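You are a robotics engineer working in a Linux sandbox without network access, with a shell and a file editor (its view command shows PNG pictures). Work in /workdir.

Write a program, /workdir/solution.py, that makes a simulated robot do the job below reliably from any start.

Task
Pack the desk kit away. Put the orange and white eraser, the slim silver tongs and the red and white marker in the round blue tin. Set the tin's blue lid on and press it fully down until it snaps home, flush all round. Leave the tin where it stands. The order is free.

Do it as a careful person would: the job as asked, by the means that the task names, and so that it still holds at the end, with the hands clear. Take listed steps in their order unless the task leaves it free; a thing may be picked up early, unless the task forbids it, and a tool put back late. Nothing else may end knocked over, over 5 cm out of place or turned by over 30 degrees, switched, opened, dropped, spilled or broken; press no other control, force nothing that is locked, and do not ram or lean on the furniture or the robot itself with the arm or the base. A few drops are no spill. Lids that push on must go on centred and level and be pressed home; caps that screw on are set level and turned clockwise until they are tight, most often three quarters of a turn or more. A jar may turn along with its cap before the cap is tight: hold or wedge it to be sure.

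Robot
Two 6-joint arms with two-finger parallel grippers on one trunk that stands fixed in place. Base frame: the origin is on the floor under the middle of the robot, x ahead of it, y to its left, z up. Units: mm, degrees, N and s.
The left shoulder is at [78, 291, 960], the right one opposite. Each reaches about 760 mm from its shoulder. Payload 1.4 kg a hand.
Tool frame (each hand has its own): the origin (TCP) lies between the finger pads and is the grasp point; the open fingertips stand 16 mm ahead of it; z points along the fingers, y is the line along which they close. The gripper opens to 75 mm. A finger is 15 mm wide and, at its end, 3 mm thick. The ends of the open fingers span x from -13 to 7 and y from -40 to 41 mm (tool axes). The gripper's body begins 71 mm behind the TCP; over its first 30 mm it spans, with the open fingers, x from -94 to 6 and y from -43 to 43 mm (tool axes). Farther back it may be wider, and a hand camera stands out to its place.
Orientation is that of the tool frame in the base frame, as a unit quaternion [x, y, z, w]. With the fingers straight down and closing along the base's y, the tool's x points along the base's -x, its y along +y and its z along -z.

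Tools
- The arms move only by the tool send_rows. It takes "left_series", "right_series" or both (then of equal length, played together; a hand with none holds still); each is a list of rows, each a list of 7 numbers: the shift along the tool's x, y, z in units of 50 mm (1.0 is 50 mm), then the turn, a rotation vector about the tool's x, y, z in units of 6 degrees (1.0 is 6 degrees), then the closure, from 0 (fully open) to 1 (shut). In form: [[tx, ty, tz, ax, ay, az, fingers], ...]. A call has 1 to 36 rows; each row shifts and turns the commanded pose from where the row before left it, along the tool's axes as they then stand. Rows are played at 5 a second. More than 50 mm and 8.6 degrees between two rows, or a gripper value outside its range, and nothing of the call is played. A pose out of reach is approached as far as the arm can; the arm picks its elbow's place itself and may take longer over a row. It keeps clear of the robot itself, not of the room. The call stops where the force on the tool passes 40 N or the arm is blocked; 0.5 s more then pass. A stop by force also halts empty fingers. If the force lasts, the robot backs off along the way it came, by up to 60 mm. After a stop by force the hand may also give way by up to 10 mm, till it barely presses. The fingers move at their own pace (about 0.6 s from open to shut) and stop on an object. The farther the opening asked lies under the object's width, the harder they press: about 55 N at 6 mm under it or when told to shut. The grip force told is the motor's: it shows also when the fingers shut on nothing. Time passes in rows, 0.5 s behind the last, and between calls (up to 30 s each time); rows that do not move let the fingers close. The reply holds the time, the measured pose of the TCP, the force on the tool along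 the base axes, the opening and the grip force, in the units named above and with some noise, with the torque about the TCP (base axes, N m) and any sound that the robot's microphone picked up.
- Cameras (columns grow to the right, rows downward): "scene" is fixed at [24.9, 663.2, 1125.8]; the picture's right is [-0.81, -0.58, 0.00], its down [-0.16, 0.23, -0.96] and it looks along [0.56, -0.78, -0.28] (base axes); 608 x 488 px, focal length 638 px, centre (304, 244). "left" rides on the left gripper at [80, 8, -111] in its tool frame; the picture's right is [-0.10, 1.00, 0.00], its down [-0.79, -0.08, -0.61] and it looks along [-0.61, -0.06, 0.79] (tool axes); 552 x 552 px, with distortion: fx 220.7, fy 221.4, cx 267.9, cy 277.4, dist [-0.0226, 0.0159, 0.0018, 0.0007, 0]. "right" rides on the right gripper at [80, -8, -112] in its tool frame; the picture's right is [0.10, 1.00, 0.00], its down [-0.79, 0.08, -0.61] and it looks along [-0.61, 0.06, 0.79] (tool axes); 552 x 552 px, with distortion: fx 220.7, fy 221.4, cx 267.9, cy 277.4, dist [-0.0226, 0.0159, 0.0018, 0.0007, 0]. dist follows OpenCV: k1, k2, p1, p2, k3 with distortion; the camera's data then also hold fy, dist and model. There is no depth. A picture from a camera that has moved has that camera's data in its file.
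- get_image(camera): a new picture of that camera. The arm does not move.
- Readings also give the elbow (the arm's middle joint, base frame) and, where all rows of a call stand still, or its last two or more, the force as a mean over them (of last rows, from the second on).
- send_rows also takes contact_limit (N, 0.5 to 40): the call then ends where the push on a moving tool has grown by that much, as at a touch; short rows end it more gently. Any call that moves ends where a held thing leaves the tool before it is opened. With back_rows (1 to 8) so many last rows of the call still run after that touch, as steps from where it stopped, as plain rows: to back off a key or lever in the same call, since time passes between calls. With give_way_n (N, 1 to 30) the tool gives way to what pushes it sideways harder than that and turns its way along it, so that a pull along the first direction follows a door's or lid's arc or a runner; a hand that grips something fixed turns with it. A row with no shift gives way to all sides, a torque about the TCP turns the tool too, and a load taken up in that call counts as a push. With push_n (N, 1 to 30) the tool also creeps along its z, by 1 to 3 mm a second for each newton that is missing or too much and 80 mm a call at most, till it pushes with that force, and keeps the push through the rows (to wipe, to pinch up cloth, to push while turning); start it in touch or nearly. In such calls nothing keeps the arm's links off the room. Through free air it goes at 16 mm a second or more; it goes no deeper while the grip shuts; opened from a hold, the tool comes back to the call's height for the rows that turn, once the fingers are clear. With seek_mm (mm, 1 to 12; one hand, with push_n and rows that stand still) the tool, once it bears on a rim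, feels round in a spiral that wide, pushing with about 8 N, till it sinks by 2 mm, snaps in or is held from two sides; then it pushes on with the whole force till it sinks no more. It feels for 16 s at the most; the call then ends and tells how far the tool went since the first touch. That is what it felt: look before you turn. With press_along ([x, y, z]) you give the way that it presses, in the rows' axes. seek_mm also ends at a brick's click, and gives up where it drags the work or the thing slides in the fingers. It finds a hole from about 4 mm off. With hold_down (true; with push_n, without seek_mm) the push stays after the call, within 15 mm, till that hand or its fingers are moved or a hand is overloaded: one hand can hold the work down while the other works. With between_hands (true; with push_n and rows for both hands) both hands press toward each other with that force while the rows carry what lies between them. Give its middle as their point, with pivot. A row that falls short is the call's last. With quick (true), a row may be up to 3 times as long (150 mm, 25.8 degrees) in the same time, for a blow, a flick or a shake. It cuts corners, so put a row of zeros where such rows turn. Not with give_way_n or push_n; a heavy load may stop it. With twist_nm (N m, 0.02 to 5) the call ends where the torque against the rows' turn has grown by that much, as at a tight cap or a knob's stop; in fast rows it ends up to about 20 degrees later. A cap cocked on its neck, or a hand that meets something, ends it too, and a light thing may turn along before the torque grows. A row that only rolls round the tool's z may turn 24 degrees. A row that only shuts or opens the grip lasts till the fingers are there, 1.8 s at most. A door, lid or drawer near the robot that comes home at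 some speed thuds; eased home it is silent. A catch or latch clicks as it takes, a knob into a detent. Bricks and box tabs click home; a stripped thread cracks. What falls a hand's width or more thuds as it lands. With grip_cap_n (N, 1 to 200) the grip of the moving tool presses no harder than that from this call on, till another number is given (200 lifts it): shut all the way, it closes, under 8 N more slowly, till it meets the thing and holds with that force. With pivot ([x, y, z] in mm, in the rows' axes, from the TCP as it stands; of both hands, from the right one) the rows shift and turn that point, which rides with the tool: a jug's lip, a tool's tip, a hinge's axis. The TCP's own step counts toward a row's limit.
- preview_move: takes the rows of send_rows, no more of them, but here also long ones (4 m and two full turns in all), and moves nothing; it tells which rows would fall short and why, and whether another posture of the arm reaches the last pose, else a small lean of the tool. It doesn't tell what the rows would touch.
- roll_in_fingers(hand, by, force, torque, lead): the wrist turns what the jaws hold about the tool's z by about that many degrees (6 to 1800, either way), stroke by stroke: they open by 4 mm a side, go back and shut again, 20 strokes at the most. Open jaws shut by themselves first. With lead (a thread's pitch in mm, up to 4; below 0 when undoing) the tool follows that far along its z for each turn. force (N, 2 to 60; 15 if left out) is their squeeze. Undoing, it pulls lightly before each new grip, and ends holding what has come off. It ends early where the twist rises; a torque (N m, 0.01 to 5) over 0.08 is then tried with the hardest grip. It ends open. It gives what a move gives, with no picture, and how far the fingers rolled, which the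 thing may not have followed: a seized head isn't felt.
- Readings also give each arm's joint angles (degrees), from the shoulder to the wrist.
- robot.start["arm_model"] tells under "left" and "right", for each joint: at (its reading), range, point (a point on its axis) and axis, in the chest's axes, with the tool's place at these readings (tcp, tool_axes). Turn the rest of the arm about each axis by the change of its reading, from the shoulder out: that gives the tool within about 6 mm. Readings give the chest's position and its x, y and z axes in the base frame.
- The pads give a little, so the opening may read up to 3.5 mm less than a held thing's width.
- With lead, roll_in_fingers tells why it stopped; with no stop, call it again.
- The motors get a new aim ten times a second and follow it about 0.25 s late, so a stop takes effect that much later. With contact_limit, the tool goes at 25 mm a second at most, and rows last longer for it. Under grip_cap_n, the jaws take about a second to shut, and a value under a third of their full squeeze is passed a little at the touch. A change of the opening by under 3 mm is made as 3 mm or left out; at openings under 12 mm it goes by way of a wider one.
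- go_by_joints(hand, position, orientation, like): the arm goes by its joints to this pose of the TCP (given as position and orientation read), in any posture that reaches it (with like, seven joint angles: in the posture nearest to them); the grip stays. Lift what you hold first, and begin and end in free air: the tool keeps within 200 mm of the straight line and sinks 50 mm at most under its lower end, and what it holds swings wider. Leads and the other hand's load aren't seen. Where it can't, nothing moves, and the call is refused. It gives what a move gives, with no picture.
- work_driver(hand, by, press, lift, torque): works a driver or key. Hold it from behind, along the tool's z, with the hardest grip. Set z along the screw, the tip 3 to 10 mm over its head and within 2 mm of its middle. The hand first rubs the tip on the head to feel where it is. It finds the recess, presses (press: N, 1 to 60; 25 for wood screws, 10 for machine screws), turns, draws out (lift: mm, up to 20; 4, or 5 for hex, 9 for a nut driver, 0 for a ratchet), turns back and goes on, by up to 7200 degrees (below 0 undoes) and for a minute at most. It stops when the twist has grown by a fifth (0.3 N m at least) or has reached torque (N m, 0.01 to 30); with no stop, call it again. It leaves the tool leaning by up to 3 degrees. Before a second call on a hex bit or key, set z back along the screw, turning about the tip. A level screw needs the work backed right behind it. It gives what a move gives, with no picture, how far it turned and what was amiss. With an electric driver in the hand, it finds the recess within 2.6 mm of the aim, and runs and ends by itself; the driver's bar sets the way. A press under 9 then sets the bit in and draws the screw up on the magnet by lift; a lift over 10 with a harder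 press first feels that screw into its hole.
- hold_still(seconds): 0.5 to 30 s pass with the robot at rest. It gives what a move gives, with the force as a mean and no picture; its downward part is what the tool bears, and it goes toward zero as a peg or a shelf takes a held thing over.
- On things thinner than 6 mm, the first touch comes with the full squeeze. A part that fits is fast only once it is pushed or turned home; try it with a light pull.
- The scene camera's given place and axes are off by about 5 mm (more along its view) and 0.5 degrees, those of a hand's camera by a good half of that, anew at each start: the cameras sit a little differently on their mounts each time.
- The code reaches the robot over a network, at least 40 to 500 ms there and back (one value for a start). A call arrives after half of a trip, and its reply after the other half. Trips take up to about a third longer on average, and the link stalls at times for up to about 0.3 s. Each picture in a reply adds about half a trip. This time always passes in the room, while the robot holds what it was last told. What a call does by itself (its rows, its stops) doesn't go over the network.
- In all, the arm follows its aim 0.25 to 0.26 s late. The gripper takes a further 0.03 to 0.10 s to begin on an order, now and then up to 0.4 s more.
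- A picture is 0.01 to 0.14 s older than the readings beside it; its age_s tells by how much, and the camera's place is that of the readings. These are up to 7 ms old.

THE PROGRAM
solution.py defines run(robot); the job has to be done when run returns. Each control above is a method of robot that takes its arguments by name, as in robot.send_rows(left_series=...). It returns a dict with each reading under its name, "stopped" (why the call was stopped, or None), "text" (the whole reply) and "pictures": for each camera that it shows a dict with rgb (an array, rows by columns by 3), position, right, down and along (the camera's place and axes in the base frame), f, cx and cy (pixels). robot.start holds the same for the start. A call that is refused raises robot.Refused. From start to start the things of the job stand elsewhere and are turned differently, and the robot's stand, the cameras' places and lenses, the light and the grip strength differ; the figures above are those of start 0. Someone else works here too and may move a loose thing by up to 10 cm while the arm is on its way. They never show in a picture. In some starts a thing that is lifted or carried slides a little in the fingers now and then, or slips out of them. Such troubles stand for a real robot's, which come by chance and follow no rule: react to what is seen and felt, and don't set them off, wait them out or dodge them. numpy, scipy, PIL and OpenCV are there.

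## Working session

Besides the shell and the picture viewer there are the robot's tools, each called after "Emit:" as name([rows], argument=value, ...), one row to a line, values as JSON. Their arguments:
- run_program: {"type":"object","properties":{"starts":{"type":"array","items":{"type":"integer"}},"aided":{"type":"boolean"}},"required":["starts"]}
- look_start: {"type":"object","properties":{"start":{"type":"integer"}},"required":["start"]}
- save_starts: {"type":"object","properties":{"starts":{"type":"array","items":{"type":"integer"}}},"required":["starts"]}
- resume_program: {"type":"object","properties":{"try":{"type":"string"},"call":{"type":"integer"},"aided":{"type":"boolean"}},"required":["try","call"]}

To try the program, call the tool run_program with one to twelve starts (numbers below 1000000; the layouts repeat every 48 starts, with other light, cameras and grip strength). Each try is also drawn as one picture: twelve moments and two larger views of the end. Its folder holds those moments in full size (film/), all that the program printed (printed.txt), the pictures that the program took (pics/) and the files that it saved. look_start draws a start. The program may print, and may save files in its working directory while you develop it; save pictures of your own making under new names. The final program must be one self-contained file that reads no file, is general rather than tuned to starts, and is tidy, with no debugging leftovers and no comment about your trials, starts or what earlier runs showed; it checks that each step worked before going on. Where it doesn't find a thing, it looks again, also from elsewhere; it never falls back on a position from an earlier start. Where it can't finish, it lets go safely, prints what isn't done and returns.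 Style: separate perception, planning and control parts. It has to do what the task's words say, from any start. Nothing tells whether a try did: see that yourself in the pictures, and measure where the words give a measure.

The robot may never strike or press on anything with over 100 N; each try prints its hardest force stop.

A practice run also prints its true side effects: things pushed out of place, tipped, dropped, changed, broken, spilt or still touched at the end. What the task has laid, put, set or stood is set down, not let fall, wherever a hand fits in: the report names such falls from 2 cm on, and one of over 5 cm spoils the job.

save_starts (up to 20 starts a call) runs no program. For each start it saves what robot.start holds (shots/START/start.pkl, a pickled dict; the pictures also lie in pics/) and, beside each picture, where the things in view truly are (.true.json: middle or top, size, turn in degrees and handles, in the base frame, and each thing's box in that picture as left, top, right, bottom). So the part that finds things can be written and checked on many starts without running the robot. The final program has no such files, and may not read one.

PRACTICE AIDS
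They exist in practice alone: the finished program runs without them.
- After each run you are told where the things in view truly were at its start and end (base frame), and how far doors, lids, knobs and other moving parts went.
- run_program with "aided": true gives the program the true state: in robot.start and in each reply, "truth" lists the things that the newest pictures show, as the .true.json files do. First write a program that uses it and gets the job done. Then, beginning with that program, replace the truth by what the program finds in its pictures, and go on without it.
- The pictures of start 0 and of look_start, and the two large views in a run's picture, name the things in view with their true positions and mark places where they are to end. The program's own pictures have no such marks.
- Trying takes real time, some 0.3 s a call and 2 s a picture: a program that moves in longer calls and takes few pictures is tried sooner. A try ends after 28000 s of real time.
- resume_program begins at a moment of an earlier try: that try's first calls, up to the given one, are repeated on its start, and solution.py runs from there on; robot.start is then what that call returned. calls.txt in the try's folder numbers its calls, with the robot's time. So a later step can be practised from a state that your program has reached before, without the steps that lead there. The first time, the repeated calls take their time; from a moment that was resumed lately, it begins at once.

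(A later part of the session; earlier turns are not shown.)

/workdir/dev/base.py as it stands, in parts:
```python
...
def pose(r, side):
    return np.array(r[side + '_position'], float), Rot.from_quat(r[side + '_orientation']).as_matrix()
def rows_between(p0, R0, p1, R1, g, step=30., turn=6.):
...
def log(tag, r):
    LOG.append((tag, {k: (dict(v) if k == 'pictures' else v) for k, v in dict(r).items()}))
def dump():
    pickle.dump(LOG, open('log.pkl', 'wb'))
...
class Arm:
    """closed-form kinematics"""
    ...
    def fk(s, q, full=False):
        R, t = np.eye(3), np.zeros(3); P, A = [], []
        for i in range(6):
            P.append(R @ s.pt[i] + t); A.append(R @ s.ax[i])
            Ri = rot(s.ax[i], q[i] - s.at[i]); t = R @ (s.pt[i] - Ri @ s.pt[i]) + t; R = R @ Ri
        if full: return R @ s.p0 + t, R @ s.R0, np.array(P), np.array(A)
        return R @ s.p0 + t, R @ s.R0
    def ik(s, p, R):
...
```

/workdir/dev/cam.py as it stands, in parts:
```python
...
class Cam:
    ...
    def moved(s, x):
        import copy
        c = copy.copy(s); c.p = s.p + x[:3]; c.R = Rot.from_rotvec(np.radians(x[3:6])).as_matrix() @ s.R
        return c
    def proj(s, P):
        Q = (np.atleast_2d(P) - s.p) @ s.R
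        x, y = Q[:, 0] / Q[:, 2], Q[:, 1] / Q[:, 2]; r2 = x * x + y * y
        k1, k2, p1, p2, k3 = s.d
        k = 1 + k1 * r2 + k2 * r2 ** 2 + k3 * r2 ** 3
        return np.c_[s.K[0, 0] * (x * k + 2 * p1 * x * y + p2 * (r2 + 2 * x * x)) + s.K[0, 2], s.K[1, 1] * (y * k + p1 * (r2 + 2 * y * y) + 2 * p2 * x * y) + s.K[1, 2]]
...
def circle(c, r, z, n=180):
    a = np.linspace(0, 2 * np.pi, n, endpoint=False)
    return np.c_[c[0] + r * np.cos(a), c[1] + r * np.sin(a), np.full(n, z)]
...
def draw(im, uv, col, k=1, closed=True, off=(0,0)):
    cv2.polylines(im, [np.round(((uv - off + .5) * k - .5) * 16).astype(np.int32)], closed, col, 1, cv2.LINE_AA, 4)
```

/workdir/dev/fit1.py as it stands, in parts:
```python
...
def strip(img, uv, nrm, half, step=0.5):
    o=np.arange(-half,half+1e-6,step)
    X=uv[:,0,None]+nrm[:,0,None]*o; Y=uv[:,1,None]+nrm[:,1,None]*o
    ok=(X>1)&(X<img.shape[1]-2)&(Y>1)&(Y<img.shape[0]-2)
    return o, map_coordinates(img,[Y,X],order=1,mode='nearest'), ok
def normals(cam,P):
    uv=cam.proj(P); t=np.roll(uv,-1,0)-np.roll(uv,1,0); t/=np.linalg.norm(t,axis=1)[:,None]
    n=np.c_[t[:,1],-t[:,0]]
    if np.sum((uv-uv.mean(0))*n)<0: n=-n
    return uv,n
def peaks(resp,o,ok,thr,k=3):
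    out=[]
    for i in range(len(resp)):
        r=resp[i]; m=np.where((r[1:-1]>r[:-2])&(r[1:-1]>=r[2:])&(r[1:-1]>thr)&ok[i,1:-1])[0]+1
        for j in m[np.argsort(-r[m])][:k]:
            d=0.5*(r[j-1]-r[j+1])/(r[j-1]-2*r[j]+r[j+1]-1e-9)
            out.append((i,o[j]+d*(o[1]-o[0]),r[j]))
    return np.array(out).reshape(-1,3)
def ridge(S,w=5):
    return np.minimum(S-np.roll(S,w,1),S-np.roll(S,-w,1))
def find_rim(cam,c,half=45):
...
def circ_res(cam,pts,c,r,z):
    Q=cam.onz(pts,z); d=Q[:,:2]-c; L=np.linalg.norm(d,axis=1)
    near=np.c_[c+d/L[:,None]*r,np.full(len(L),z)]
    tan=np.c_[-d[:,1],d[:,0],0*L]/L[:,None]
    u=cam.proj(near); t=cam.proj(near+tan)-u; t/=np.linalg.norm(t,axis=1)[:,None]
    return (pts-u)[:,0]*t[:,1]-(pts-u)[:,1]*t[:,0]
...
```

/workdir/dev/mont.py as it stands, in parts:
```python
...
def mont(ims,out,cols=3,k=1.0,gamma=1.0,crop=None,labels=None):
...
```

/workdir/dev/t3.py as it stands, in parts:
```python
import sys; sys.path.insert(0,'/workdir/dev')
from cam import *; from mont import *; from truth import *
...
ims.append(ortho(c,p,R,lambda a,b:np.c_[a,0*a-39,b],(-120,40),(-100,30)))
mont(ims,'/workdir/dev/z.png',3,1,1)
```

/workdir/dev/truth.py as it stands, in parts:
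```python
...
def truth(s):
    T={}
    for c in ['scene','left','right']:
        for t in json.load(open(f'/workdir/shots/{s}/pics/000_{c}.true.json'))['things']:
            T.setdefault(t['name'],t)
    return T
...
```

```bash
cd /workdir; cat > dev/t4.py <<'E'
import sys; sys.path.insert(0,'/workdir/dev')
from base import *; from mont import *
import matplotlib; matplotlib.use('Agg'); import matplotlib.pyplot as plt
np.set_printoptions(precision=2,suppress=True,linewidth=170)
fig,ax=plt.subplots(6,6,figsize=(20,14))
col=0
for s in (2,7,20):
  L=pickle.load(open(f'/workdir/runs/006_start{s}/log.pkl','rb')); st=L[-1][1]
  for side in ('left','right'):
    a=Arm(st,side)
    D=[(t,d) for t,d in L[:-1] if d['side']==side]
    qc=np.array([a.ik(d['cp'],d['cR'])[0] for t,d in D]); q=np.array([np.array(d[side+'_joint angles'])[a.J] for t,d in D])
    step=np.array([t=='step' for t,d in D])
    for j in range(6):
        ax[j,col].plot(qc[:,j]-q[:,j],'.-'); ax[j,col].plot(np.r_[0,np.clip(np.diff(qc[:,j]),-.5,.5)],'r.',ms=3); ax[j,col].set_title(f'{s} {side} J{j+1}'); ax[j,col].grid()
    col+=1
    if s==2 and side=='left':
        for t,d in D:
            if t=='step': print(d['cp'],np.array(d[side+'_position'])-d['cp'],d[side+'_wrist_force'])
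plt.tight_layout(); plt.savefig('/workdir/dev/z.png',dpi=90)
E
python3 dev/t4.py | head -42
```

```text
Traceback (most recent call last):
  File "/workdir/dev/t4.py", line 3, in <module>
    import matplotlib; matplotlib.use('Agg'); import matplotlib.pyplot as plt
    ^^^^^^^^^^^^^^^^^
ModuleNotFoundError: No module named 'matplotlib'
```

```bash
cd /workdir; cat > dev/t4.py <<'E'
import sys; sys.path.insert(0,'/workdir/dev')
from base import *; from mont import *
np.set_printoptions(precision=2,suppress=True,linewidth=170)
im=np.full((6*200,6*320,3),255,'uint8')
col=0
for s in (2,7,20):
  L=pickle.load(open(f'/workdir/runs/006_start{s}/log.pkl','rb')); st=L[-1][1]
  for side in ('left','right'):
    a=Arm(st,side)
    D=[(t,d) for t,d in L[:-1] if d['side']==side]
    qc=np.array([a.ik(d['cp'],d['cR'])[0] for t,d in D]); q=np.array([np.array(d[side+'_joint angles'])[a.J] for t,d in D])
    for j in range(6):
        x0,y0=col*320,j*200+100
        for v in (-1,-.5,0,.5,1): cv2.line(im,(x0,int(y0-v*60)),(x0+310,int(y0-v*60)),(200,200,200) if v else (0,0,0))
        e=qc[:,j]-q[:,j]; dq=np.r_[0,np.clip(np.diff(qc[:,j]),-1.5,1.5)]
        cv2.polylines(im,[np.c_[x0+3*np.arange(len(e)),y0-60*e].astype('int32')],False,(255,0,0))
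        for i,v in enumerate(dq): cv2.circle(im,(x0+3*i,int(y0-60*v)),1,(0,0,255),-1)
        cv2.putText(im,f'{s} {side} J{j+1}',(x0,y0-85),0,.4,(0,0,0))
    col+=1
    if s==2 and side=='left':
        for t,d in D:
            if t=='step': print(d['cp'],np.array(d[side+'_position'])-d['cp'],d[side+'_wrist_force'])
cv2.imwrite('/workdir/dev/z.png',im)
E
python3 dev/t4.py > dev/o.txt; head -42 dev/o.txt
```

```text
[517.7  53.2 880. ] [-0.3  1.7  5.7] [2.6, -1.1, 2.3]
[517.7  53.2 883. ] [-0.7  1.1  2.7] [-4.2, 2.8, -0.8]
[517.7  53.2 886. ] [-1.9  1.7 -0.2] [-9.8, 5.1, -1.1]
[517.7  53.2 889. ] [-2.   1.7 -1.4] [-4.8, 2.6, -1.2]
[517.7  53.2 892. ] [-0.9  1.2 -1.3] [-3.7, 2.9, -1.6]
[517.7  53.2 895. ] [-1.6  1.5 -3.2] [-4.3, 2.1, -0.5]
[517.7  53.2 892. ] [-1.7  1.4 -0.2] [-1.9, 1.0, -1.1]
[517.7  53.2 889. ] [-1.1  1.6  2.7] [-3.7, 1.0, 0.7]
[517.7  53.2 886. ] [0.2 0.7 5.1] [2.6, -1.6, 0.8]
[517.7  53.2 883. ] [0.4 0.5 6. ] [5.7, -2.8, 1.8]
[517.7  53.2 880. ] [-0.3  0.7  5.8] [1.1, -1.3, 2.0]
[517.7  53.2 877. ] [0.1 0.3 7.2] [1.3, -0.5, 3.0]
[517.7  53.2 874. ] [-0.   0.1  7.2] [-0.2, -0.8, 1.8]
[517.7  53.2 871. ] [ 0.2 -0.   7.8] [0.4, -0.1, 1.5]
[517.7  53.2 868. ] [ 0.9 -0.4  6.5] [0.6, 0.2, 2.7]
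[517.7  53.2 865. ] [-0.5 -0.2  5. ] [0.9, -0.2, 2.0]
[517.7  53.2 868. ] [-0.5 -0.1  2.1] [-0.3, -0.2, 1.5]
[517.7  53.2 871. ] [-1.7  0.6 -1.1] [-2.7, 1.9, -0.5]
[517.7  53.2 874. ] [-1.   0.6 -1.4] [-4.4, 2.5, -1.6]
[517.7  53.2 877. ] [-2.2  1.  -3.8] [3.7, -1.6, 0.1]
[517.7  53.2 880. ] [-2.7  1.3 -4.7] [-2.4, 2.9, -1.9]
[520.7  53.2 880. ] [-1.7 -0.1  1.3] [-10.0, 5.4, -2.2]
[523.7  53.2 880. ] [-1.9 -0.5  2.8] [-5.8, 3.3, -0.6]
[526.7  53.2 880. ] [-2.5 -1.1  2.9] [-10.2, 4.6, -2.6]
[529.7  53.2 880. ] [-2.7 -1.9  2.6] [-6.3, 2.1, -0.8]
[532.7  53.2 880. ] [-2.8 -0.9  3.1] [-8.0, 3.2, -0.7]
[529.7  53.2 880. ] [ 0.1 -0.8  3.5] [3.5, -3.6, 1.1]
[526.7  53.2 880. ] [-0.  -0.5 -0.5] [6.7, -2.7, 0.8]
[523.7  53.2 880. ] [-1.6  0.6 -6.8] [1.1, -0.1, -0.4]
[520.7  53.2 880. ] [-0.3  1.4 -6.6] [5.9, -3.4, 0.8]
[517.7  53.2 880. ] [-0.8  1.8 -6.5] [5.0, -1.8, 0.0]
[514.7  53.2 880. ] [-1.1  2.3 -6.7] [6.8, -2.4, 0.4]
[511.7  53.2 880. ] [-1.7  2.2 -7. ] [6.7, -3.8, -0.2]
[508.7  53.2 880. ] [-0.6  3.  -6.3] [5.1, -2.3, 1.1]
[505.7  53.2 880. ] [-1.1  2.9 -6.3] [6.5, -4.2, 0.4]
[502.7  53.2 880. ] [-1.1  2.8 -7.5] [6.6, -2.8, 0.1]
[505.7  53.2 880. ] [-3.8  2.7 -7.4] [-1.6, 1.4, -1.9]
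[508.7  53.2 880. ] [-1.3  0.8  0.1] [-5.0, 3.2, -0.7]
[511.7  53.2 880. ] [-1.5 -0.2  3.7] [-7.4, 4.5, 0.0]
[514.7  53.2 880. ] [-2.2 -0.9  1.5] [-4.2, 3.2, -0.7]
[517.7  53.2 880. ] [-2.5 -1.5  3.2] [-5.0, 2.6, -1.0]
[517.7  56.2 880. ] [-0.9 -1.1  3.3] [0.6, -1.3, 0.5]
```

View /workdir/dev/z.png

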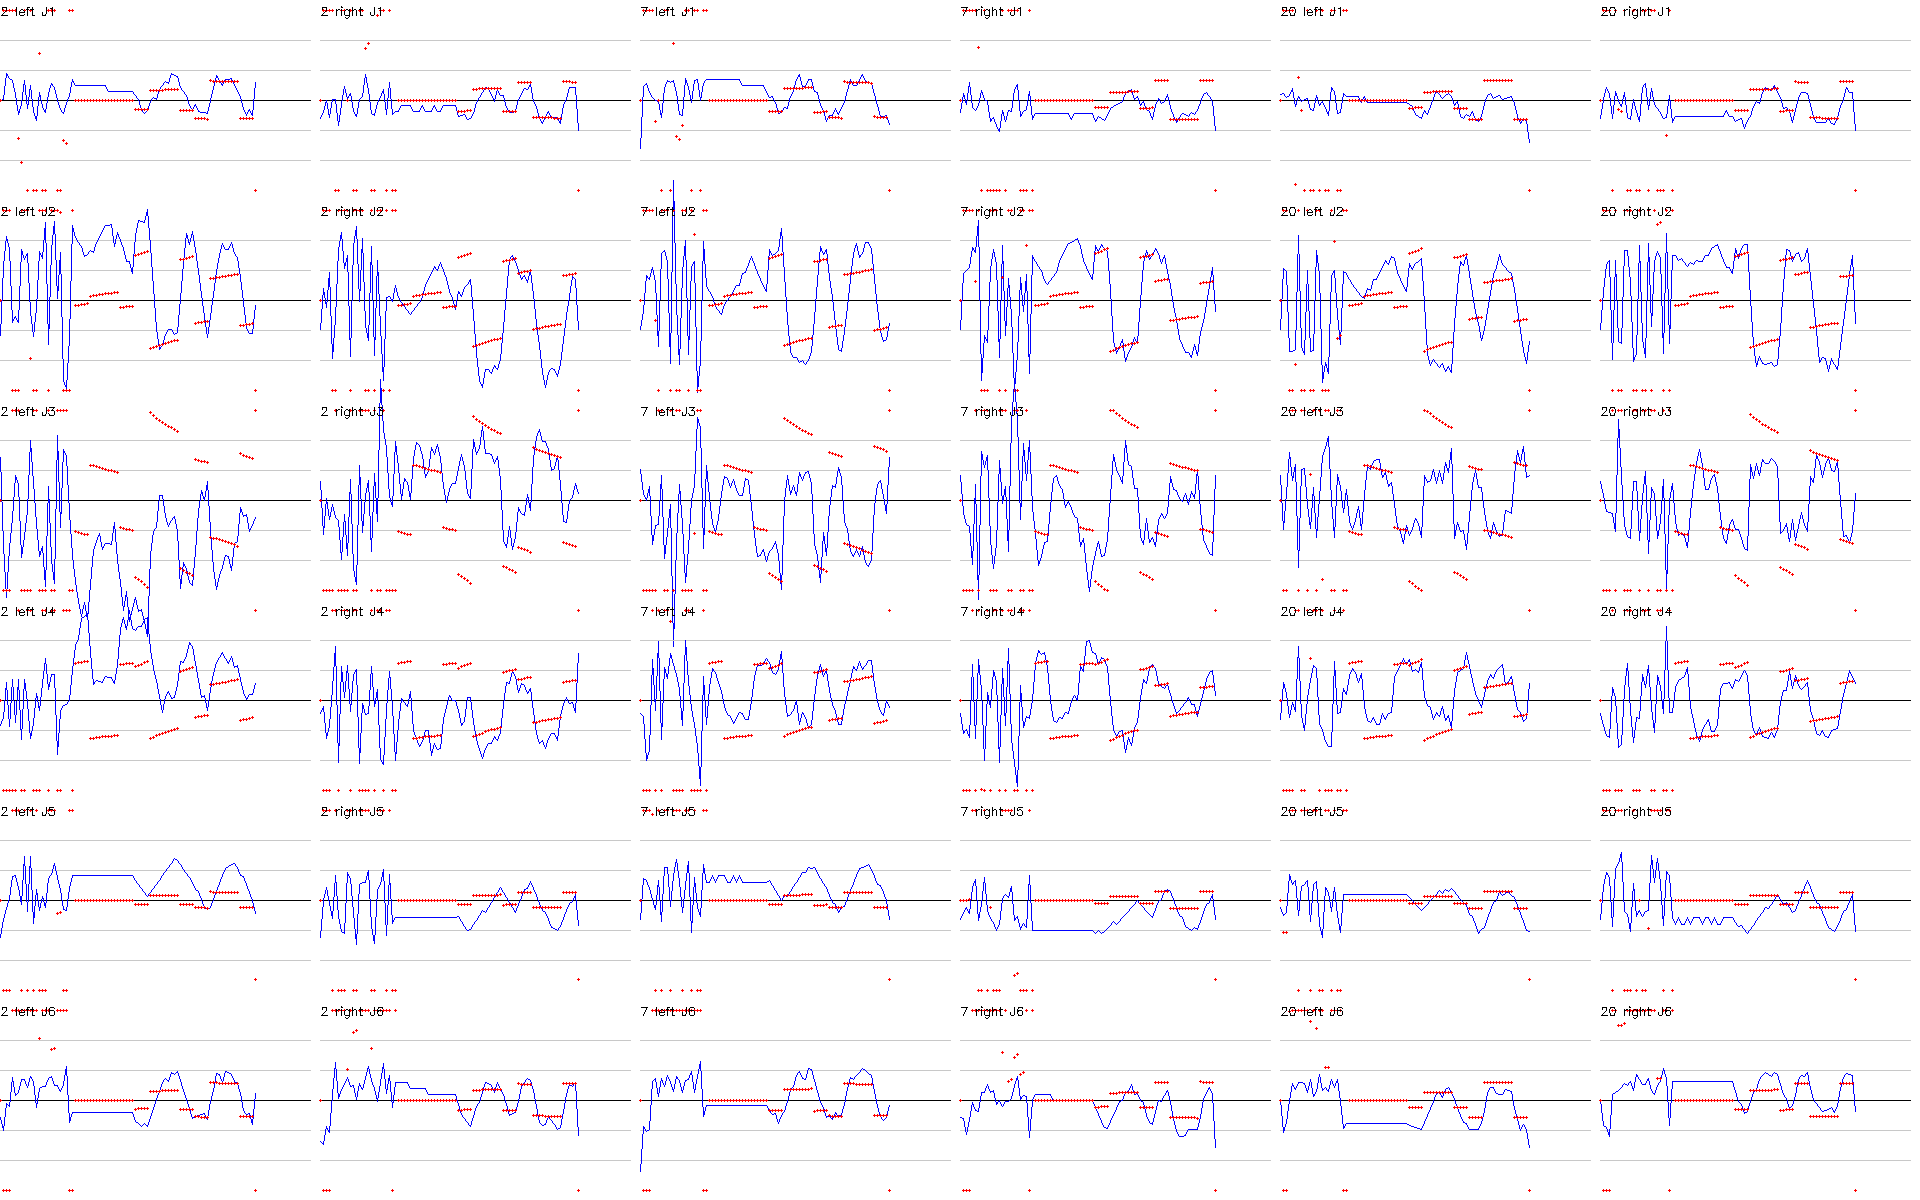

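```bash
cd /workdir; cat > dev/t5.py <<'E'
import sys; sys.path.insert(0,'/workdir/dev')
from fit1 import *; from base import *; from truth import truth
np.set_printoptions(precision=2,suppress=True,linewidth=170)
OUT={}
for s in (2,7,20):
  L=pickle.load(open(f'/workdir/runs/006_start{s}/log.pkl','rb')); st=L[-1][1]; c=np.array(truth(s)['stamp tin']['centre'][:2])
  ims=[]
  for side in ('left','right'):
    V=[]
    for t,d in L[:-1]:
        if t!='view' or d['side']!=side: continue
        cam=Cam(d['pic']); pts,allp=find_rim(cam,c,50)
        for it in range(3):
            sol=least_squares(lambda x:np.r_[circ_res(cam.moved(x),pts,c,97.5,810),x[5]*3,x[:3]*0.02],np.zeros(6),loss='soft_l1',f_scale=0.5)
            pts=allp[np.abs(circ_res(cam.moved(sol.x),allp,c,97.5,810))<1.2]
        c2=cam.moved(sol.x); p,R=pose(d,side)
        print(s,side,np.array(d[side+'_joint angles'])[Arm.J].round(0),sol.x,len(pts),np.std(circ_res(c2,pts,c,97.5,810)).round(2),R.T@(cam.p-p))
        V.append((d,pts))
        im=cam.rgb.copy(); draw(im,c2.proj(circle(c,97.5,810)),(255,0,0)); ims.append(im)
    OUT[s,side]=(st,c,V)
  mont(ims,f'/workdir/dev/v{s}.png',8,0.45,0.8)
pickle.dump(OUT,open('/workdir/dev/cal.pkl','wb'))
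E
python3 dev/t5.py | head -66
```

```text
2 left [ 23.  43.  67.  52.  74. -91.] [ -8.75 -12.09  13.24   1.01  -4.45  -0.  ] 130 0.26 [  79.82    7.69 -111.02]
2 left [ 25.  34.  81.  45.  87. -68.] [-4.43 -7.21 13.65 -0.48 -2.09 -0.  ] 103 0.31 [  79.63    7.78 -111.26]
2 left [ 35.  13. 107.  16.  93. -65.] [ 15.63 -22.18   7.95   0.25  -1.75  -0.  ] 125 0.35 [  79.68    7.75 -111.13]
2 left [ 35.  11. 110.  24. 106. -59.] [ 48.68 -27.33  -9.89  -2.19   1.31   0.  ] 132 0.3 [  79.83    7.52 -111.6 ]
2 left [ 33.  26.  98.  24.  77. -38.] [ -9.9  -13.89  -0.68  -0.49  -6.41  -0.  ] 142 0.17 [  80.      7.68 -111.26]
2 left [ 46.  32.  91.  19. 110. -27.] [ -3.42 -14.05   0.37  -0.2   -4.58  -0.  ] 201 0.21 [  79.78    7.43 -111.65]
2 left [ 24.  44.  68.  48.  90. -24.] [ 37.86 -24.7  -14.49  -1.52  -0.78   0.  ] 112 0.32 [  80.22    7.65 -111.17]
2 left [ 33.  44.  56.  58.  93. -14.] [ 20.83 -13.58  -0.13  -0.59  -1.5   -0.  ] 138 0.28 [  80.08    7.63 -111.14]
2 left [28. 35. 79. 40. 71.  2.] [ -2.04 -14.08  -5.57   0.16  -5.66  -0.  ] 219 0.22 [  80.41    7.77 -111.1 ]
2 left [ 20.   5. 116.  25.  94.   5.] [ 77.21 -36.51 -13.57  -0.33  -0.58  -0.  ] 207 0.38 [  80.      7.86 -111.64]
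2 left [ 20.  16. 112.  11.  82.   5.] [ 49.87 -32.51  -0.95   1.85  -2.28  -0.  ] 141 0.25 [  80.29    7.81 -111.46]
2 left [14. 40. 73. 32. 76.  9.] [ 35.84 -16.17 -12.6   -0.49  -1.44   0.  ] 121 0.36 [  80.27    7.95 -111.29]
2 left [ 27.  19. 103.  26.  85.  28.] [ 44.21 -11.28   4.52  -0.07  -0.56  -0.  ] 125 0.38 [  79.97    8.   -111.41]
2 left [ 39.  48.  49.  80. 104.  30.] [ -2.3  -13.89  -9.85  -0.46  -3.95  -0.  ] 195 0.25 [  80.      7.51 -111.33]
2 left [ 24.  52.  60.  31. 104.  48.] [-1.15 -3.47 -0.41  1.24 -4.14 -0.  ] 138 0.15 [  80.35    7.76 -111.71]
2 left [22. 48. 70. 42. 79. 90.] [-9.63 -7.05 -6.44  1.09 -4.93 -0.  ] 202 0.2 [  80.16    7.67 -111.48]
2 right [ 37.  32. 100.   4. 109. -95.] [-12.17  -3.83   9.68   0.75  -3.02   0.  ] 191 0.23 [  79.65   -7.35 -111.93]
2 right [ 50.  30.  89.  21. 108. -77.] [-12.54  -4.6    7.21   1.04  -2.91   0.  ] 240 0.17 [  79.46   -7.57 -111.77]
2 right [ 45.  14. 102.  34. 112. -72.] [-13.64  -0.57   7.45   0.84  -3.09   0.  ] 215 0.23 [  79.88   -7.35 -111.41]
2 right [ 35.  31.  86.  22. 102. -61.] [-12.01  -0.58   5.84   0.44  -3.03   0.  ] 198 0.26 [  79.69   -7.16 -111.82]
2 right [ 39.  39.  69.  47.  85. -19.] [-9.15 -1.48  1.62  0.25 -3.16  0.  ] 235 0.32 [  80.26   -7.69 -111.46]
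2 right [ 40.  41.  60.  59.  90. -18.] [-9.98 -0.37  1.59  0.35 -3.1   0.  ] 220 0.25 [  80.13   -7.27 -111.54]
2 right [ 44.  36.  83.  38. 106. -15.] [-9.45 -0.49  0.47  0.81 -2.86  0.  ] 204 0.35 [  80.24   -7.27 -111.6 ]
2 right [ 18.  48.  44.  71.  74. -12.] [-10.24   1.83   0.5   -1.01  -3.28   0.  ] 218 0.26 [  80.27   -7.4  -111.24]
2 right [37. 53. 50. 31. 96. 14.] [-10.67   3.04   0.69   0.37  -2.52   0.  ] 143 0.14 [  80.52   -7.57 -111.64]
2 right [ 39.  22. 103.  22. 105.  22.] [-8.34  2.2  -1.51  0.47 -2.89  0.  ] 177 0.33 [  80.55   -7.62 -111.54]
2 right [33. 34. 77. 41. 82. 23.] [-11.86   3.16  -0.1    0.06  -3.02   0.  ] 212 0.21 [  80.43   -7.57 -111.43]
2 right [ 22.  21. 101.  36.  73.  24.] [-11.19   2.06   1.62  -0.35  -2.78   0.  ] 192 0.37 [  80.89   -8.04 -111.41]
2 right [24. 51. 33. 80. 80. 38.] [-11.39   2.78  -0.93  -0.24  -3.11   0.  ] 239 0.23 [  80.48   -8.14 -110.9 ]
2 right [ 39.  38.  72.  42. 104.  43.] [-11.33   5.53  -0.26   0.46  -2.76   0.  ] 235 0.2 [  80.6    -7.68 -111.54]
2 right [23. 39. 70. 54. 69. 70.] [-13.1    6.25   0.54  -0.25  -3.31   0.  ] 219 0.21 [  80.55   -8.07 -111.51]
2 right [ 40.  32.  69.  58. 100.  94.] [-10.25   9.49   3.06   0.33  -2.95   0.  ] 205 0.25 [  80.56   -8.15 -111.32]
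7 left [ 33.  27.  90.  19. 106. -94.] [-4.9  -2.7   0.47  0.71 -0.85 -0.  ] 184 0.37 [  80.1     7.62 -111.25]
7 left [ 40.  33.  82.  26. 107. -73.] [-0.48 -1.88  2.77  0.95 -0.17 -0.  ] 168 0.27 [  80.42    8.03 -111.2 ]
7 left [ 40.  33.  79.  25.  93. -66.] [-2.11 -2.37  1.48  0.86 -0.39 -0.  ] 169 0.3 [  80.51    7.89 -111.19]
7 left [ 40.  30.  85.  30. 105. -61.] [-2.93 -3.39  0.61  0.78 -0.6  -0.  ] 182 0.27 [  80.12    7.6  -111.11]
7 left [ 29.  31.  90.  25.  87. -34.] [-2.59 -1.03 -0.84  0.4  -0.75 -0.  ] 168 0.33 [  80.37    8.12 -111.5 ]
7 left [ 49.  59.  43.  39. 109. -29.] [-0.67  0.92 -3.83  0.73 -0.95  0.  ] 185 0.27 [  80.52    7.76 -111.15]
7 left [ 29.  41.  70.  40.  79. -25.] [-0.7  -1.24 -4.73  0.74 -1.27 -0.  ] 197 0.36 [  80.26    8.02 -110.99]
7 left [ 30.  60.  38.  37.  83. -14.] [-1.43  2.64 -2.01  0.91 -0.76  0.  ] 208 0.31 [  80.4     8.15 -111.13]
7 left [29. 24. 93. 29. 94.  4.] [-3.75 -3.25 -1.34  1.07 -0.76 -0.  ] 250 0.32 [  80.34    7.91 -111.17]
7 left [28. 35. 84. 20. 82.  6.] [-2.71 -1.51 -3.21  0.99 -1.02 -0.  ] 200 0.28 [  80.2    8.4 -111.2]
7 left [34. 39. 71. 36. 86. 29.] [-2.23  0.72 -4.94  1.06 -1.06 -0.  ] 214 0.28 [  79.5     7.97 -111.18]
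7 left [ 45.  38.  68.  41. 103.  33.] [-2.69  0.15 -5.35  0.92 -0.8  -0.  ] 233 0.22 [  79.83    8.21 -110.97]
7 left [20. 53. 56. 34. 77. 44.] [-2.05  0.16 -5.99  0.51 -0.75 -0.  ] 168 0.28 [  79.75    8.11 -111.13]
7 left [23. 54. 55. 30. 80. 72.] [-2.95 -0.54 -3.57  1.16 -0.42 -0.  ] 190 0.25 [  79.9     8.24 -111.04]
7 left [28. 40. 72. 27. 73. 77.] [-2.9  -0.8  -5.89  1.21 -0.7  -0.  ] 191 0.34 [  80.06    7.96 -111.26]
7 left [ 14.  27. 108.   8.  68.  83.] [-4.43 -4.8  -1.54  1.09 -0.4  -0.  ] 227 0.28 [  79.66    7.7  -111.27]
7 right [ 13.  22.  94.  36.  89. -94.] [-6.56 -4.75  5.3   1.27 -1.75  0.  ] 213 0.31 [  80.72   -8.15 -111.22]
7 right [ 32.  40.  66.  40. 101. -64.] [-9.3  -3.    2.93  1.96 -0.97  0.  ] 240 0.16 [  80.54   -7.86 -110.98]
7 right [ 34.  40.  76.  31. 111. -58.] [-9.52 -3.58  0.9   2.21 -1.33  0.  ] 225 0.18 [  80.54   -8.11 -111.16]
7 right [ 34.  54.  47.  54. 101. -51.] [-9.06 -3.79  1.87  1.93 -1.16  0.  ] 206 0.17 [  80.44   -8.21 -111.09]
7 right [ 12.  34.  77.  53.  82. -47.] [ -1.02 -14.51  19.12   0.31   0.03  -0.  ] 163 0.36 [  80.51   -8.53 -111.19]
7 right [ 30.  26.  94.  24.  95. -31.] [-7.94 -2.61  2.37  1.97 -1.12  0.  ] 238 0.23 [  80.66   -8.31 -110.73]
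7 right [ 16.  14. 102.  26.  89. -24.] [-6.12 -2.5   3.25  1.52 -1.57  0.  ] 240 0.26 [  80.12   -8.11 -110.88]
7 right [ 12.  28.  93.  16.  89. -16.] [-6.82  0.12  2.63  1.61 -1.63  0.  ] 240 0.21 [  79.54   -9.11 -111.08]
7 right [ 5. 36. 59. 70. 78. -5.] [-3.03 -2.    4.18  0.35 -1.83  0.  ] 222 0.26 [  79.74   -8.35 -111.09]
7 right [ 1. 30. 74. 43. 74. 26.] [-4.98 -1.8   4.16  0.63 -1.7   0.  ] 223 0.19 [  79.44   -8.11 -111.44]
7 right [17. 29. 84. 43. 79. 27.] [-4.85 -5.    4.43  1.05 -1.48 -0.  ] 208 0.29 [  79.75   -8.38 -111.35]
7 right [10. 22. 97. 19. 84. 52.] [-7.38 -1.67  5.32  1.19 -1.64  0.  ] 206 0.21 [  79.49   -8.02 -110.96]
7 right [28. 47. 52. 55. 96. 52.] [-7.82 -2.51  4.74  1.63 -1.5  -0.  ] 201 0.27 [  79.72   -7.97 -110.82]
7 right [ 31.  21. 111.   6.  94.  53.] [-7.33 -5.67  6.5   1.75 -1.07 -0.  ] 130 0.29 [  79.73   -8.35 -111.16]
7 right [18. 39. 67. 44. 84. 54.] [-8.04 -3.1   4.19  1.2  -1.75 -0.  ] 212 0.26 [  79.39   -8.31 -111.07]
7 right [ 5. 39. 86. 21. 82. 81.] [-7.01 -2.44  5.25  0.9  -2.16  0.  ] 145 0.15 [  79.76   -7.82 -111.19]
20 left [ 19.  55.  43.  61.  88. -68.] [-3.27  1.96 10.79  1.43  0.75 -0.  ] 141 0.23 [  78.78    7.61 -109.64]
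20 left [ 27.  28.  88.  21.  93. -66.] [-1.03  4.24  1.68  1.29 -0.08  0.  ] 156 0.28 [  78.54    7.08 -109.68]Exception ignored on flushing sys.stdout:
BrokenPipeError: [Errno 32] Broken pipe
```

View /workdir/dev/v2.png

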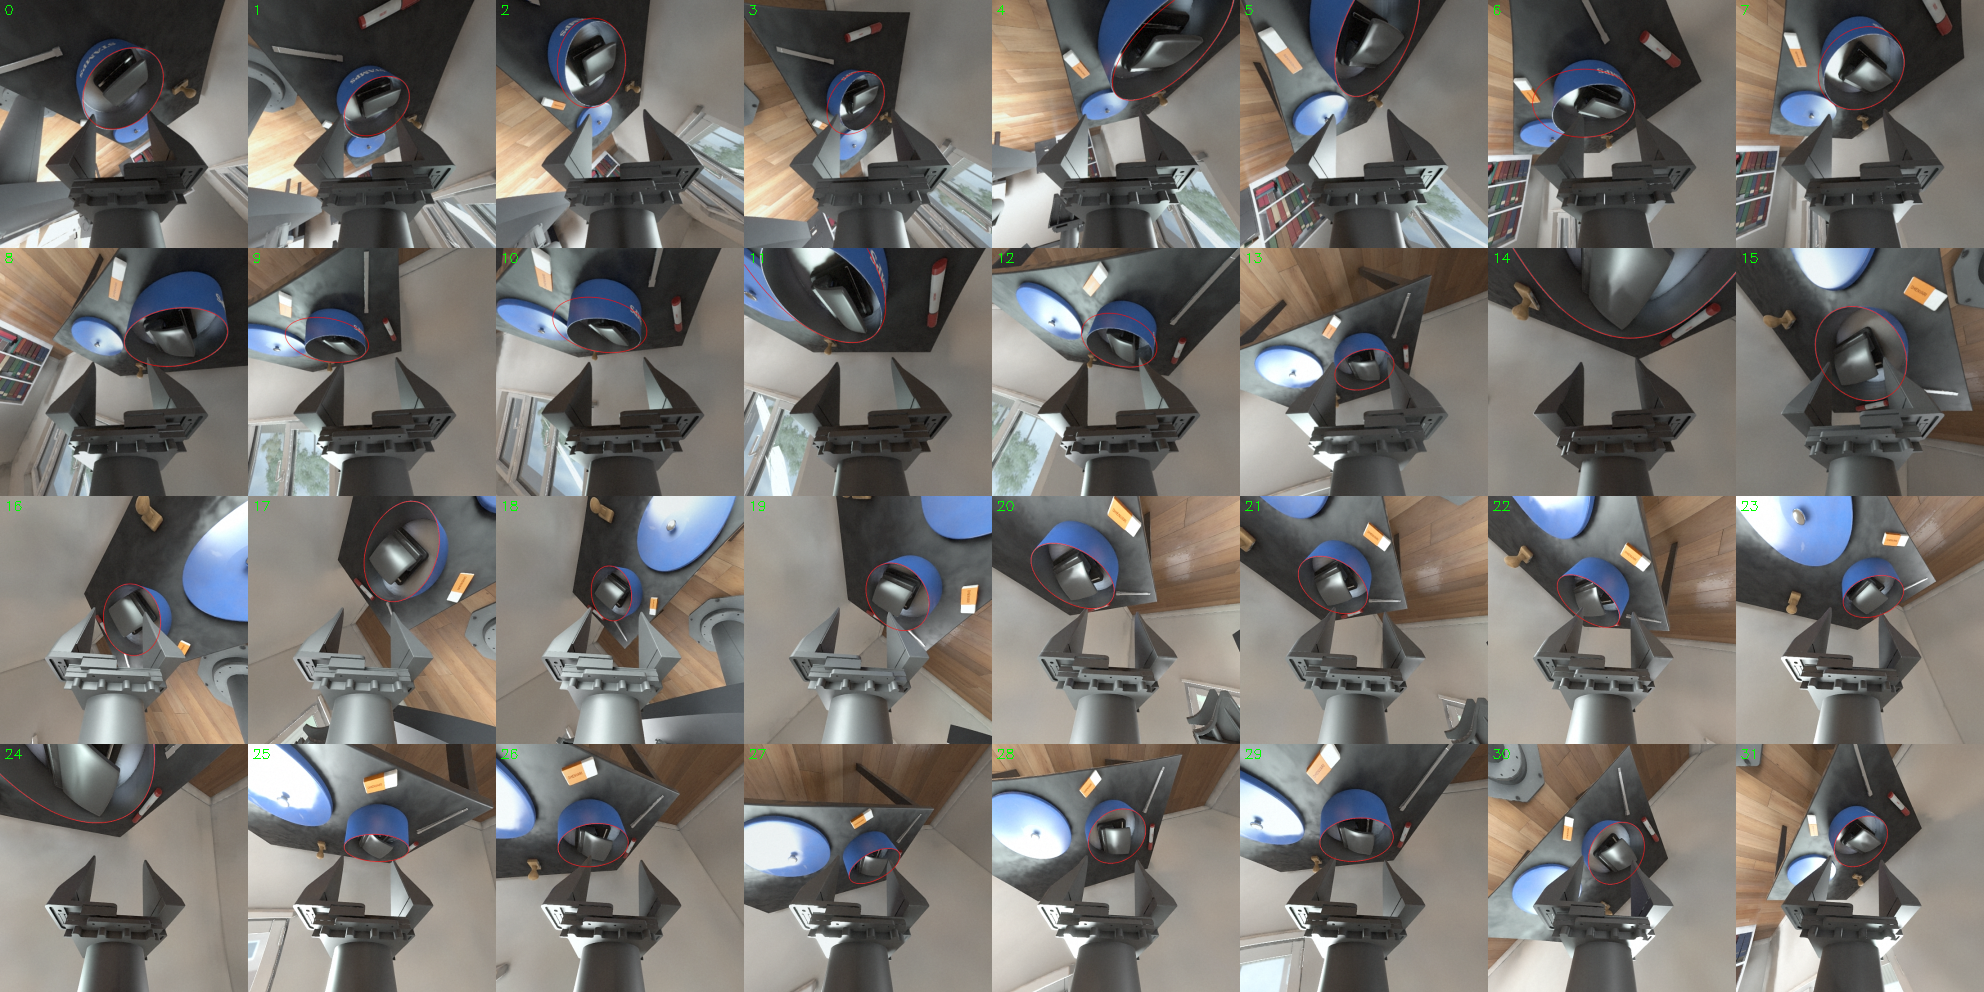

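```bash
cd /workdir; cat > dev/rim2.py <<'E'
from fit1 import *
def blue_map(rgb):
    f=gaussian_filter(rgb.astype(np.float32),(.7,.7,0))
    return (f[...,2]-f[...,0])/(f[...,2]+f[...,0]+20)
def ridge_map(rgb):
    g=np.log(cv2.GaussianBlur(rgb.astype(np.float32).mean(2),(0,0),0.6)+10)
    return g-cv2.morphologyEx(g,cv2.MORPH_OPEN,np.ones((5,5),np.uint8))
def samp(m,uv,fill=0):
    u=np.rint(uv).astype(int); ok=(u[...,0]>=0)&(u[...,0]<m.shape[1])&(u[...,1]>=0)&(u[...,1]<m.shape[0])
    return np.where(ok,m[np.clip(u[...,1],0,m.shape[0]-1),np.clip(u[...,0],0,m.shape[1]-1)],fill)
def coarse(cam,c,span=9):
    rm=cv2.GaussianBlur(cv2.dilate(np.clip(ridge_map(cam.rgb)/0.2,0,1),np.ones((3,3),np.uint8)),(0,0),1.5)
    bm=np.clip((blue_map(cam.rgb)-0.12)/0.12,0,1)
    rim=circle(c,97.5,810,90); wall=np.vstack([circle(c,98,z,40) for z in (735,760,785,802)])
    wall=wall[((wall[:,:2]-c)*(cam.p[:2]-wall[:,:2])).sum(1)>0]
    inner=circle(c,90,810,40); P=np.vstack([rim,inner,wall])
    v=np.r_[c,810]-cam.p; v/=np.linalg.norm(v); a=np.cross(v,[0.01,0,1]); a/=np.linalg.norm(a); b=np.cross(v,a)
    g=np.arange(-span,span+.01,.5); A,B=[x.ravel() for x in np.meshgrid(g,g)]
    rv=A[:,None]*a+B[:,None]*b; Rs=Rot.from_rotvec(np.radians(rv)).as_matrix(); best=(-9,None)
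    for dr in (-14,-7,0,7,14):
        Q=np.einsum('nji,mj->nmi',Rs,P-cam.p-dr*v)+cam.p
        uv=cam.proj(Q.reshape(-1,3)).reshape(len(Rs),-1,2)
        s=samp(rm,uv[:,:90]).mean(1)-0.7*samp(bm,uv[:,90:130]).mean(1)+0.7*samp(bm,uv[:,130:]).sum(1)/max(len(wall),40)
        i=s.argmax()
        if s[i]>best[0]: best=(s[i],np.r_[dr*v,rv[i]])
    return best
def refine(cam,c,x0):
    g=np.log(gaussian_filter(cam.rgb.astype(float).mean(2),0.6)+10); x=x0.copy()
    for half,fs in ((10,2.),(7,1),(5,.5)):
        uv,n=normals(cam.moved(x),circle(c,97.5,810,240))
        o,S,ok=strip(g,uv,n,half+2.5); r=ridge(S); ok[:,:5]=ok[:,-5:]=False
        pk=peaks(r,o,ok,0.05,2); idx=pk[:,0].astype(int); pts=uv[idx]+n[idx]*pk[:,1:2]
        x=least_squares(lambda x:np.r_[circ_res(cam.moved(x),pts,c,97.5,810),x[5]*1,x[:3]*0.03],x,loss='cauchy',f_scale=fs).x
    return x,pts[np.abs(circ_res(cam.moved(x),pts,c,97.5,810))<1]
E
sed -i 's/from fit1 import \*/from rim2 import */; s/cam=Cam(d\[.pic.\]); pts,allp=find_rim(cam,c,50)/cam=Cam(d["pic"]); sc,x0=coarse(cam,c); x,pts=refine(cam,c,x0)/; s/for it in range(3):/for it in range(0):/; s/cam.moved(sol.x); p,R/cam.moved(x); p,R/; s/round(0),sol.x,len/round(0),round(sc,2),x,len/; s/,R.T@(cam.p-p))/)/' dev/t5.py; python3 dev/t5.py > dev/o.txt; head -16 dev/o.txt; tail -32 dev/o.txt
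cat > dev/t6.py <<'E'
import sys; sys.path.insert(0,'/workdir/dev')
from rim2 import *; from base import *
import copy
np.set_printoptions(precision=2,suppress=True,linewidth=190)
OUT=pickle.load(open('/workdir/dev/cal.pkl','rb'))
def model(a,d,cam,x,side):
    q=np.array(d[side+'_joint angles'])[a.J]; p,R,P,A=a.fk(q,True)
    m=np.array([0,0,1.4,1.2,.5,.4]); com=np.array([P[0],P[1],(P[1]+P[2])/2+.4*(P[2]-P[1]),(P[2]+P[3])/2+.2*(P[3]-P[2]),P[4],p+R@[-40,0,-90]])
    m=np.array([0,0,1.5,1.0,.5,.8]); first=[0,0,1,2,3,5]
    tau=np.array([sum(A[j]@np.cross(com[k]-P[j],[0,0,-9.81*m[k]]) for k in range(6) if first[k]>=j)/1000 for j in range(6)])
    dq=x[:6]+x[6:12]*tau
    p2,R2=a.fk(q+dq); D=R2@R.T
    c=copy.copy(cam); c.p=p2+D@(cam.p-p)+R2@x[12:15]; c.R=R2@Rot.from_rotvec(np.radians(x[15:18])).as_matrix()@R2.T@D@cam.R
    return c,tau
for (s,side),(st,c,V) in OUT.items():
    a=Arm(st,side); cams=[Cam(d['pic']) for d,_ in V]
    for name,sig in [('off',[2]*6+[1e-4]*6+[3]*3+[.3]*3),('off+sag',[2]*6+[1e-4,.1,.2,.5,.5,1e-4]+[3]*3+[.3]*3)]:
        sig=np.array(sig)
        def res(x,per=False):
            r=[circ_res(model(a,d,cam,x,side)[0],pts[::4],c,97.5,810) for (d,pts),cam in zip(V,cams)]
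            return r if per else np.r_[np.concatenate(r),x/sig]
        x=least_squares(res,np.zeros(18),loss='soft_l1',x_scale=sig).x
        print(s,side,name,x[:6],x[7:11],x[12:]);print('    ',np.array([np.sqrt(np.mean(r**2)) for r in res(x,True)]))
E
python3 dev/t6.py
```

```text
2 left [ 23.  43.  67.  52.  74. -91.] 1.03 [ -9.39 -11.6    9.11   0.46  -5.01  -0.02] 146 0.2
2 left [ 25.  34.  81.  45.  87. -68.] 1.17 [ -9.56 -13.65   4.52   0.44  -4.75  -0.03] 155 0.23
2 left [ 35.  13. 107.  16.  93. -65.] 1.17 [ -9.1  -13.66   8.15   0.09  -4.71  -0.04] 181 0.26
2 left [ 35.  11. 110.  24. 106. -59.] 1.27 [-10.39 -16.05   4.91   0.16  -4.2   -0.05] 173 0.27
2 left [ 33.  26.  98.  24.  77. -38.] 0.95 [-7.91 -7.18 -3.18 -1.9  -6.15 -0.03] 126 0.34
2 left [ 46.  32.  91.  19. 110. -27.] 1.08 [ -3.31 -14.32   0.26  -0.13  -4.6   -0.03] 179 0.2
2 left [ 24.  44.  68.  48.  90. -24.] 1.22 [ -5.35 -12.19  -1.77   0.6   -4.92  -0.03] 188 0.26
2 left [ 33.  44.  56.  58.  93. -14.] 1.35 [ -2.83 -12.87  -3.19  -0.05  -4.76  -0.02] 196 0.25
2 left [28. 35. 79. 40. 71.  2.] 1.36 [ -2.05 -14.04  -5.44   0.18  -5.65  -0.03] 221 0.23
2 left [ 20.   5. 116.  25.  94.   5.] 1.29 [ -3.11 -12.77  -0.84   1.57  -4.89  -0.04] 207 0.28
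2 left [ 20.  16. 112.  11.  82.   5.] 1.26 [-0.62 -9.19 -0.19  1.41 -5.4  -0.03] 201 0.26
2 left [14. 40. 73. 32. 76.  9.] 0.8 [-2.22 -7.38 -0.32  1.85 -5.14 -0.02] 187 0.3
2 left [ 27.  19. 103.  26.  85.  28.] 1.39 [ -1.11 -10.5   -6.35   0.95  -5.41  -0.03] 197 0.25
2 left [ 39.  48.  49.  80. 104.  30.] 1.41 [ -2.23 -13.82  -9.51  -0.44  -3.9   -0.03] 189 0.27
2 left [ 24.  52.  60.  31. 104.  48.] 0.52 [-1.1  -3.44 -0.4   1.24 -4.13 -0.  ] 131 0.14
2 left [22. 48. 70. 42. 79. 90.] 1.18 [-9.66 -6.95 -6.43  1.07 -4.94 -0.01] 200 0.19
20 left [ 19.  55.  43.  61.  88. -68.] 1.23 [-4.05  1.73 10.68  1.49  0.57 -0.01] 144 0.24
20 left [ 27.  28.  88.  21.  93. -66.] 1.29 [-2.81  2.23  9.96  2.18  0.51 -0.  ] 182 0.3
20 left [ 26.  27.  90.  30. 105. -61.] 1.26 [-6.41 -5.26 12.83  2.22  1.21 -0.03] 172 0.3
20 left [ 26.  47.  55.  48.  76. -44.] 1.07 [-1.51  5.16  5.9   1.4  -0.51  0.01] 176 0.3
20 left [ 26.  41.  76.  31.  77. -38.] 1.29 [-2.83  2.86  5.72  1.81 -0.23  0.  ] 169 0.32
20 left [ 14.  30.  93.  24.  86. -33.] 1.05 [-9.84 -2.02  7.02  1.66  0.68 -0.03] 135 0.43
20 left [ 38.  45.  69.  28. 109. -28.] 1.3 [-3.82  1.39  6.92  2.49  0.28  0.  ] 186 0.25
20 left [ 26.  42.  70.  28.  74. -27.] 0.84 [-3.38  5.15  2.15  1.97 -0.65  0.01] 140 0.37
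20 left [ 15.  37.  76.  38.  79. -25.] 1.25 [-11.29  -0.7    4.48   1.79  -0.48  -0.03] 152 0.26
20 left [ 34.  49.  51.  51.  98. -24.] 1.46 [-4.12  0.68  6.49  1.75  0.11 -0.  ] 220 0.28
20 left [ 18.  53.  52.  31.  84. -14.] 1.03 [-10.68   6.35   2.96   2.52  -0.2   -0.  ] 175 0.31
20 left [22. 52. 50. 51. 72.  3.] 1.36 [-7.15  3.84  1.46  1.55 -0.74  0.  ] 187 0.28
20 left [13. 22. 95. 30. 94.  4.] 1.25 [-16.94  -7.71   5.35   2.22   0.54  -0.05] 182 0.26
20 left [14. 31. 90. 18. 82.  6.] 1.24 [-13.01   1.3    2.09   2.41  -0.25  -0.01] 175 0.32
20 left [20. 32. 83. 32. 85. 29.] 1.27 [-12.12  -2.46   1.66   1.97  -0.32  -0.02] 159 0.26
20 left [16. 32. 86. 22. 73. 77.] 1.46 [-13.82  -8.79  -1.45   2.24  -0.69  -0.02] 212 0.28
20 right [ 34.  51.  67.  18. 107. -96.] 0.92 [11.88  7.39 -3.29 -6.3   3.13 -0.01] 138 0.24
20 right [ 25.  40.  69.  44.  89. -94.] 1.29 [ 0.24 11.89 -4.01 -4.8   2.79  0.01] 179 0.28
20 right [ 32.  56.  43.  39. 100. -62.] 1.38 [ 7.18 -0.41  0.77 -6.07  3.25 -0.02] 190 0.2
20 right [ 32.  36.  93.  11. 104. -60.] 1.39 [ 4.13  7.06  2.18 -5.89  3.51  0.  ] 184 0.24
20 right [ 34.  47.  69.  20.  94. -59.] 1.37 [ 8.4  -0.5   1.04 -6.23  2.46 -0.02] 218 0.2
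20 right [ 25.  56.  39.  70.  82. -47.] 1.42 [-3.78  5.57  1.2  -3.65  3.1   0.03] 200 0.23
20 right [ 38.  49.  58.  38.  95. -32.] 1.4 [ 8.41 -0.81  0.41 -5.89  2.77 -0.02] 208 0.23
20 right [ 29.  31.  79.  34.  89. -24.] 1.51 [-0.59  3.79  0.78 -5.13  2.93  0.01] 214 0.29
20 right [ 23.  44.  66.  26.  88. -17.] 1.44 [-2.73 -2.44 -0.77 -5.02  3.17  0.  ] 203 0.28
20 right [27. 34. 70. 41. 74. 25.] 1.4 [ 1.5   1.3  -5.38 -4.16  2.38  0.  ] 175 0.28
20 right [13. 48. 43. 55. 74. 27.] 1.58 [-10.86   2.55  -4.67  -3.45   2.77   0.03] 233 0.22
20 right [21. 40. 69. 28. 84. 52.] 1.44 [ -4.07  -0.61 -12.05  -4.33   2.79   0.  ] 206 0.22
20 right [40. 41. 78. 18. 93. 54.] 1.06 [  9.16  -1.42 -11.23  -5.49   2.52  -0.  ] 123 0.24
20 right [29. 43. 56. 61. 97. 55.] 1.42 [-4.23  6.71 -3.18 -3.67  3.9   0.03] 190 0.25
20 right [18. 31. 80. 39. 74. 61.] 1.45 [-7.2   9.74 -8.62 -3.17  2.55  0.04] 203 0.22
20 right [17. 57. 54. 34. 81. 81.] 1.14 [ -7.86   2.98 -13.68  -3.39   2.61   0.01] 161 0.2
2 left off [ 0.75 -0.18 -0.63 -1.26  0.64 -2.37] [ 0. -0. -0. -0.] [ 2.44 -3.38  1.62 -0.9  -1.52  0.12]
     [1.96 1.56 1.28 1.06 3.48 1.85 1.07 0.69 2.63 1.9  1.49 1.32 0.87 1.66 1.58 3.8 ]
2 left off+sag [ 0.9  -3.15  4.24 -3.61  0.99 -2.35] [ 0.13 -0.28 -0.49 -0.08] [-1.63 -0.86  0.47 -0.24 -0.67  0.09]
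     [1.59 1.21 0.77 0.77 2.75 0.77 0.69 0.66 2.19 0.57 0.79 0.72 0.6  0.57 1.36 0.97]
2 right off [ 0.95 -0.44  0.46 -1.68  1.52  0.14] [ 0. -0. -0.  0.] [ 8.53  1.12 -7.29  0.23 -0.59 -0.  ]
     [0.72 0.86 1.23 1.47 0.52 0.56 0.8  1.09 0.98 1.17 0.88 0.64 0.98 0.55 0.62 0.71]
2 right off+sag [ 0.91 -4.07  3.39 -2.78  1.43  0.02] [ 0.15 -0.17  0.6   2.69] [ 6.07  1.05 -1.18  0.17 -0.1  -0.03]
     [0.75 0.78 0.81 1.2  0.55 0.32 0.49 0.44 0.48 0.84 0.94 0.52 0.79 0.43 0.82 0.46]
7 left off [-0.29  0.47 -0.54  0.44 -0.54 -1.  ] [ 0.  0. -0. -0.] [ 2.85 -1.73 -0.66 -0.72 -0.48  0.03]
     [0.59 0.74 1.41 0.63 0.95 0.59 1.26 0.53 0.88 0.9  1.02 0.48 0.66 0.7  1.31 0.81]
7 left off+sag [-0.25  0.06 -0.67  0.62 -0.44 -1.  ] [ 0.02  0.07 -0.32 -0.31] [ 2.54 -1.78 -0.42 -0.71 -0.49  0.04]
     [0.6  0.69 1.37 0.69 0.87 0.48 1.26 0.61 0.84 0.85 0.96 0.48 0.78 0.66 1.22 0.66]
7 right off [ 0.16  0.2  -0.05 -0.82 -0.07  1.74] [ 0. -0. -0.  0.] [  2.59   0.15 -10.94   0.01  -0.6   -0.02]
     [0.95 0.55 0.96 1.28 0.88 0.95 0.96 0.88 0.81 1.09 0.61 0.9  0.85 1.05 0.7  2.07]
7 right off+sag [ 0.17 -1.92  0.9  -1.66 -0.08  1.66] [ 0.09  0.15 -0.54  0.5 ] [ 1.08 -0.09 -9.76 -0.   -0.28  0.  ]
     [0.88 0.43 0.69 0.94 0.43 1.02 0.33 0.41 0.44 0.58 0.58 0.53 0.45 0.52 0.52 0.58]
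20 left off [ 0.15  0.68 -0.51  0.6   0.23 -2.78] [-0.  0.  0.  0.] [  4.93   2.93 -10.99   0.27   0.11   0.  ]
     [0.47 0.78 1.16 1.37 0.9  1.24 0.97 1.52 1.14 0.49 0.57 1.22 1.46 0.8  0.87 0.99]
20 left off+sag [ 0.15 -0.21 -0.94  0.48  0.24 -2.71] [0.02 0.09 0.75 1.63] [ 5.87  2.95 -5.98  0.28 -0.01  0.01]
     [0.27 0.52 1.19 1.15 1.02 1.33 0.77 1.22 1.17 0.56 0.62 1.24 1.49 0.76 0.89 0.93]
20 right off [-0.8   1.33 -1.53  3.66 -0.21 -4.47] [-0.  0.  0. -0.] [-3.2  -1.65  3.48 -0.12  1.29 -0.05]
     [0.89 1.71 0.73 1.59 2.04 1.88 2.22 0.9  1.76 2.54 1.39 1.7  2.12 1.98 1.16 4.  ]
20 right off+sag [-0.64  1.59 -3.12  3.48  0.09 -4.3 ] [-0.05  0.13  1.67  0.36] [-1.99 -1.42 10.76 -0.1   0.86 -0.05]
     [0.5  1.37 0.79 2.04 2.19 0.78 2.58 0.68 1.66 2.78 0.99 0.91 2.14 1.54 0.61 1.95]/workdir/dev/rim2.py:9: RuntimeWarning: invalid value encountered in cast
  u=np.rint(uv).astype(int); ok=(u[...,0]>=0)&(u[...,0]<m.shape[1])&(u[...,1]>=0)&(u[...,1]<m.shape[0])
```

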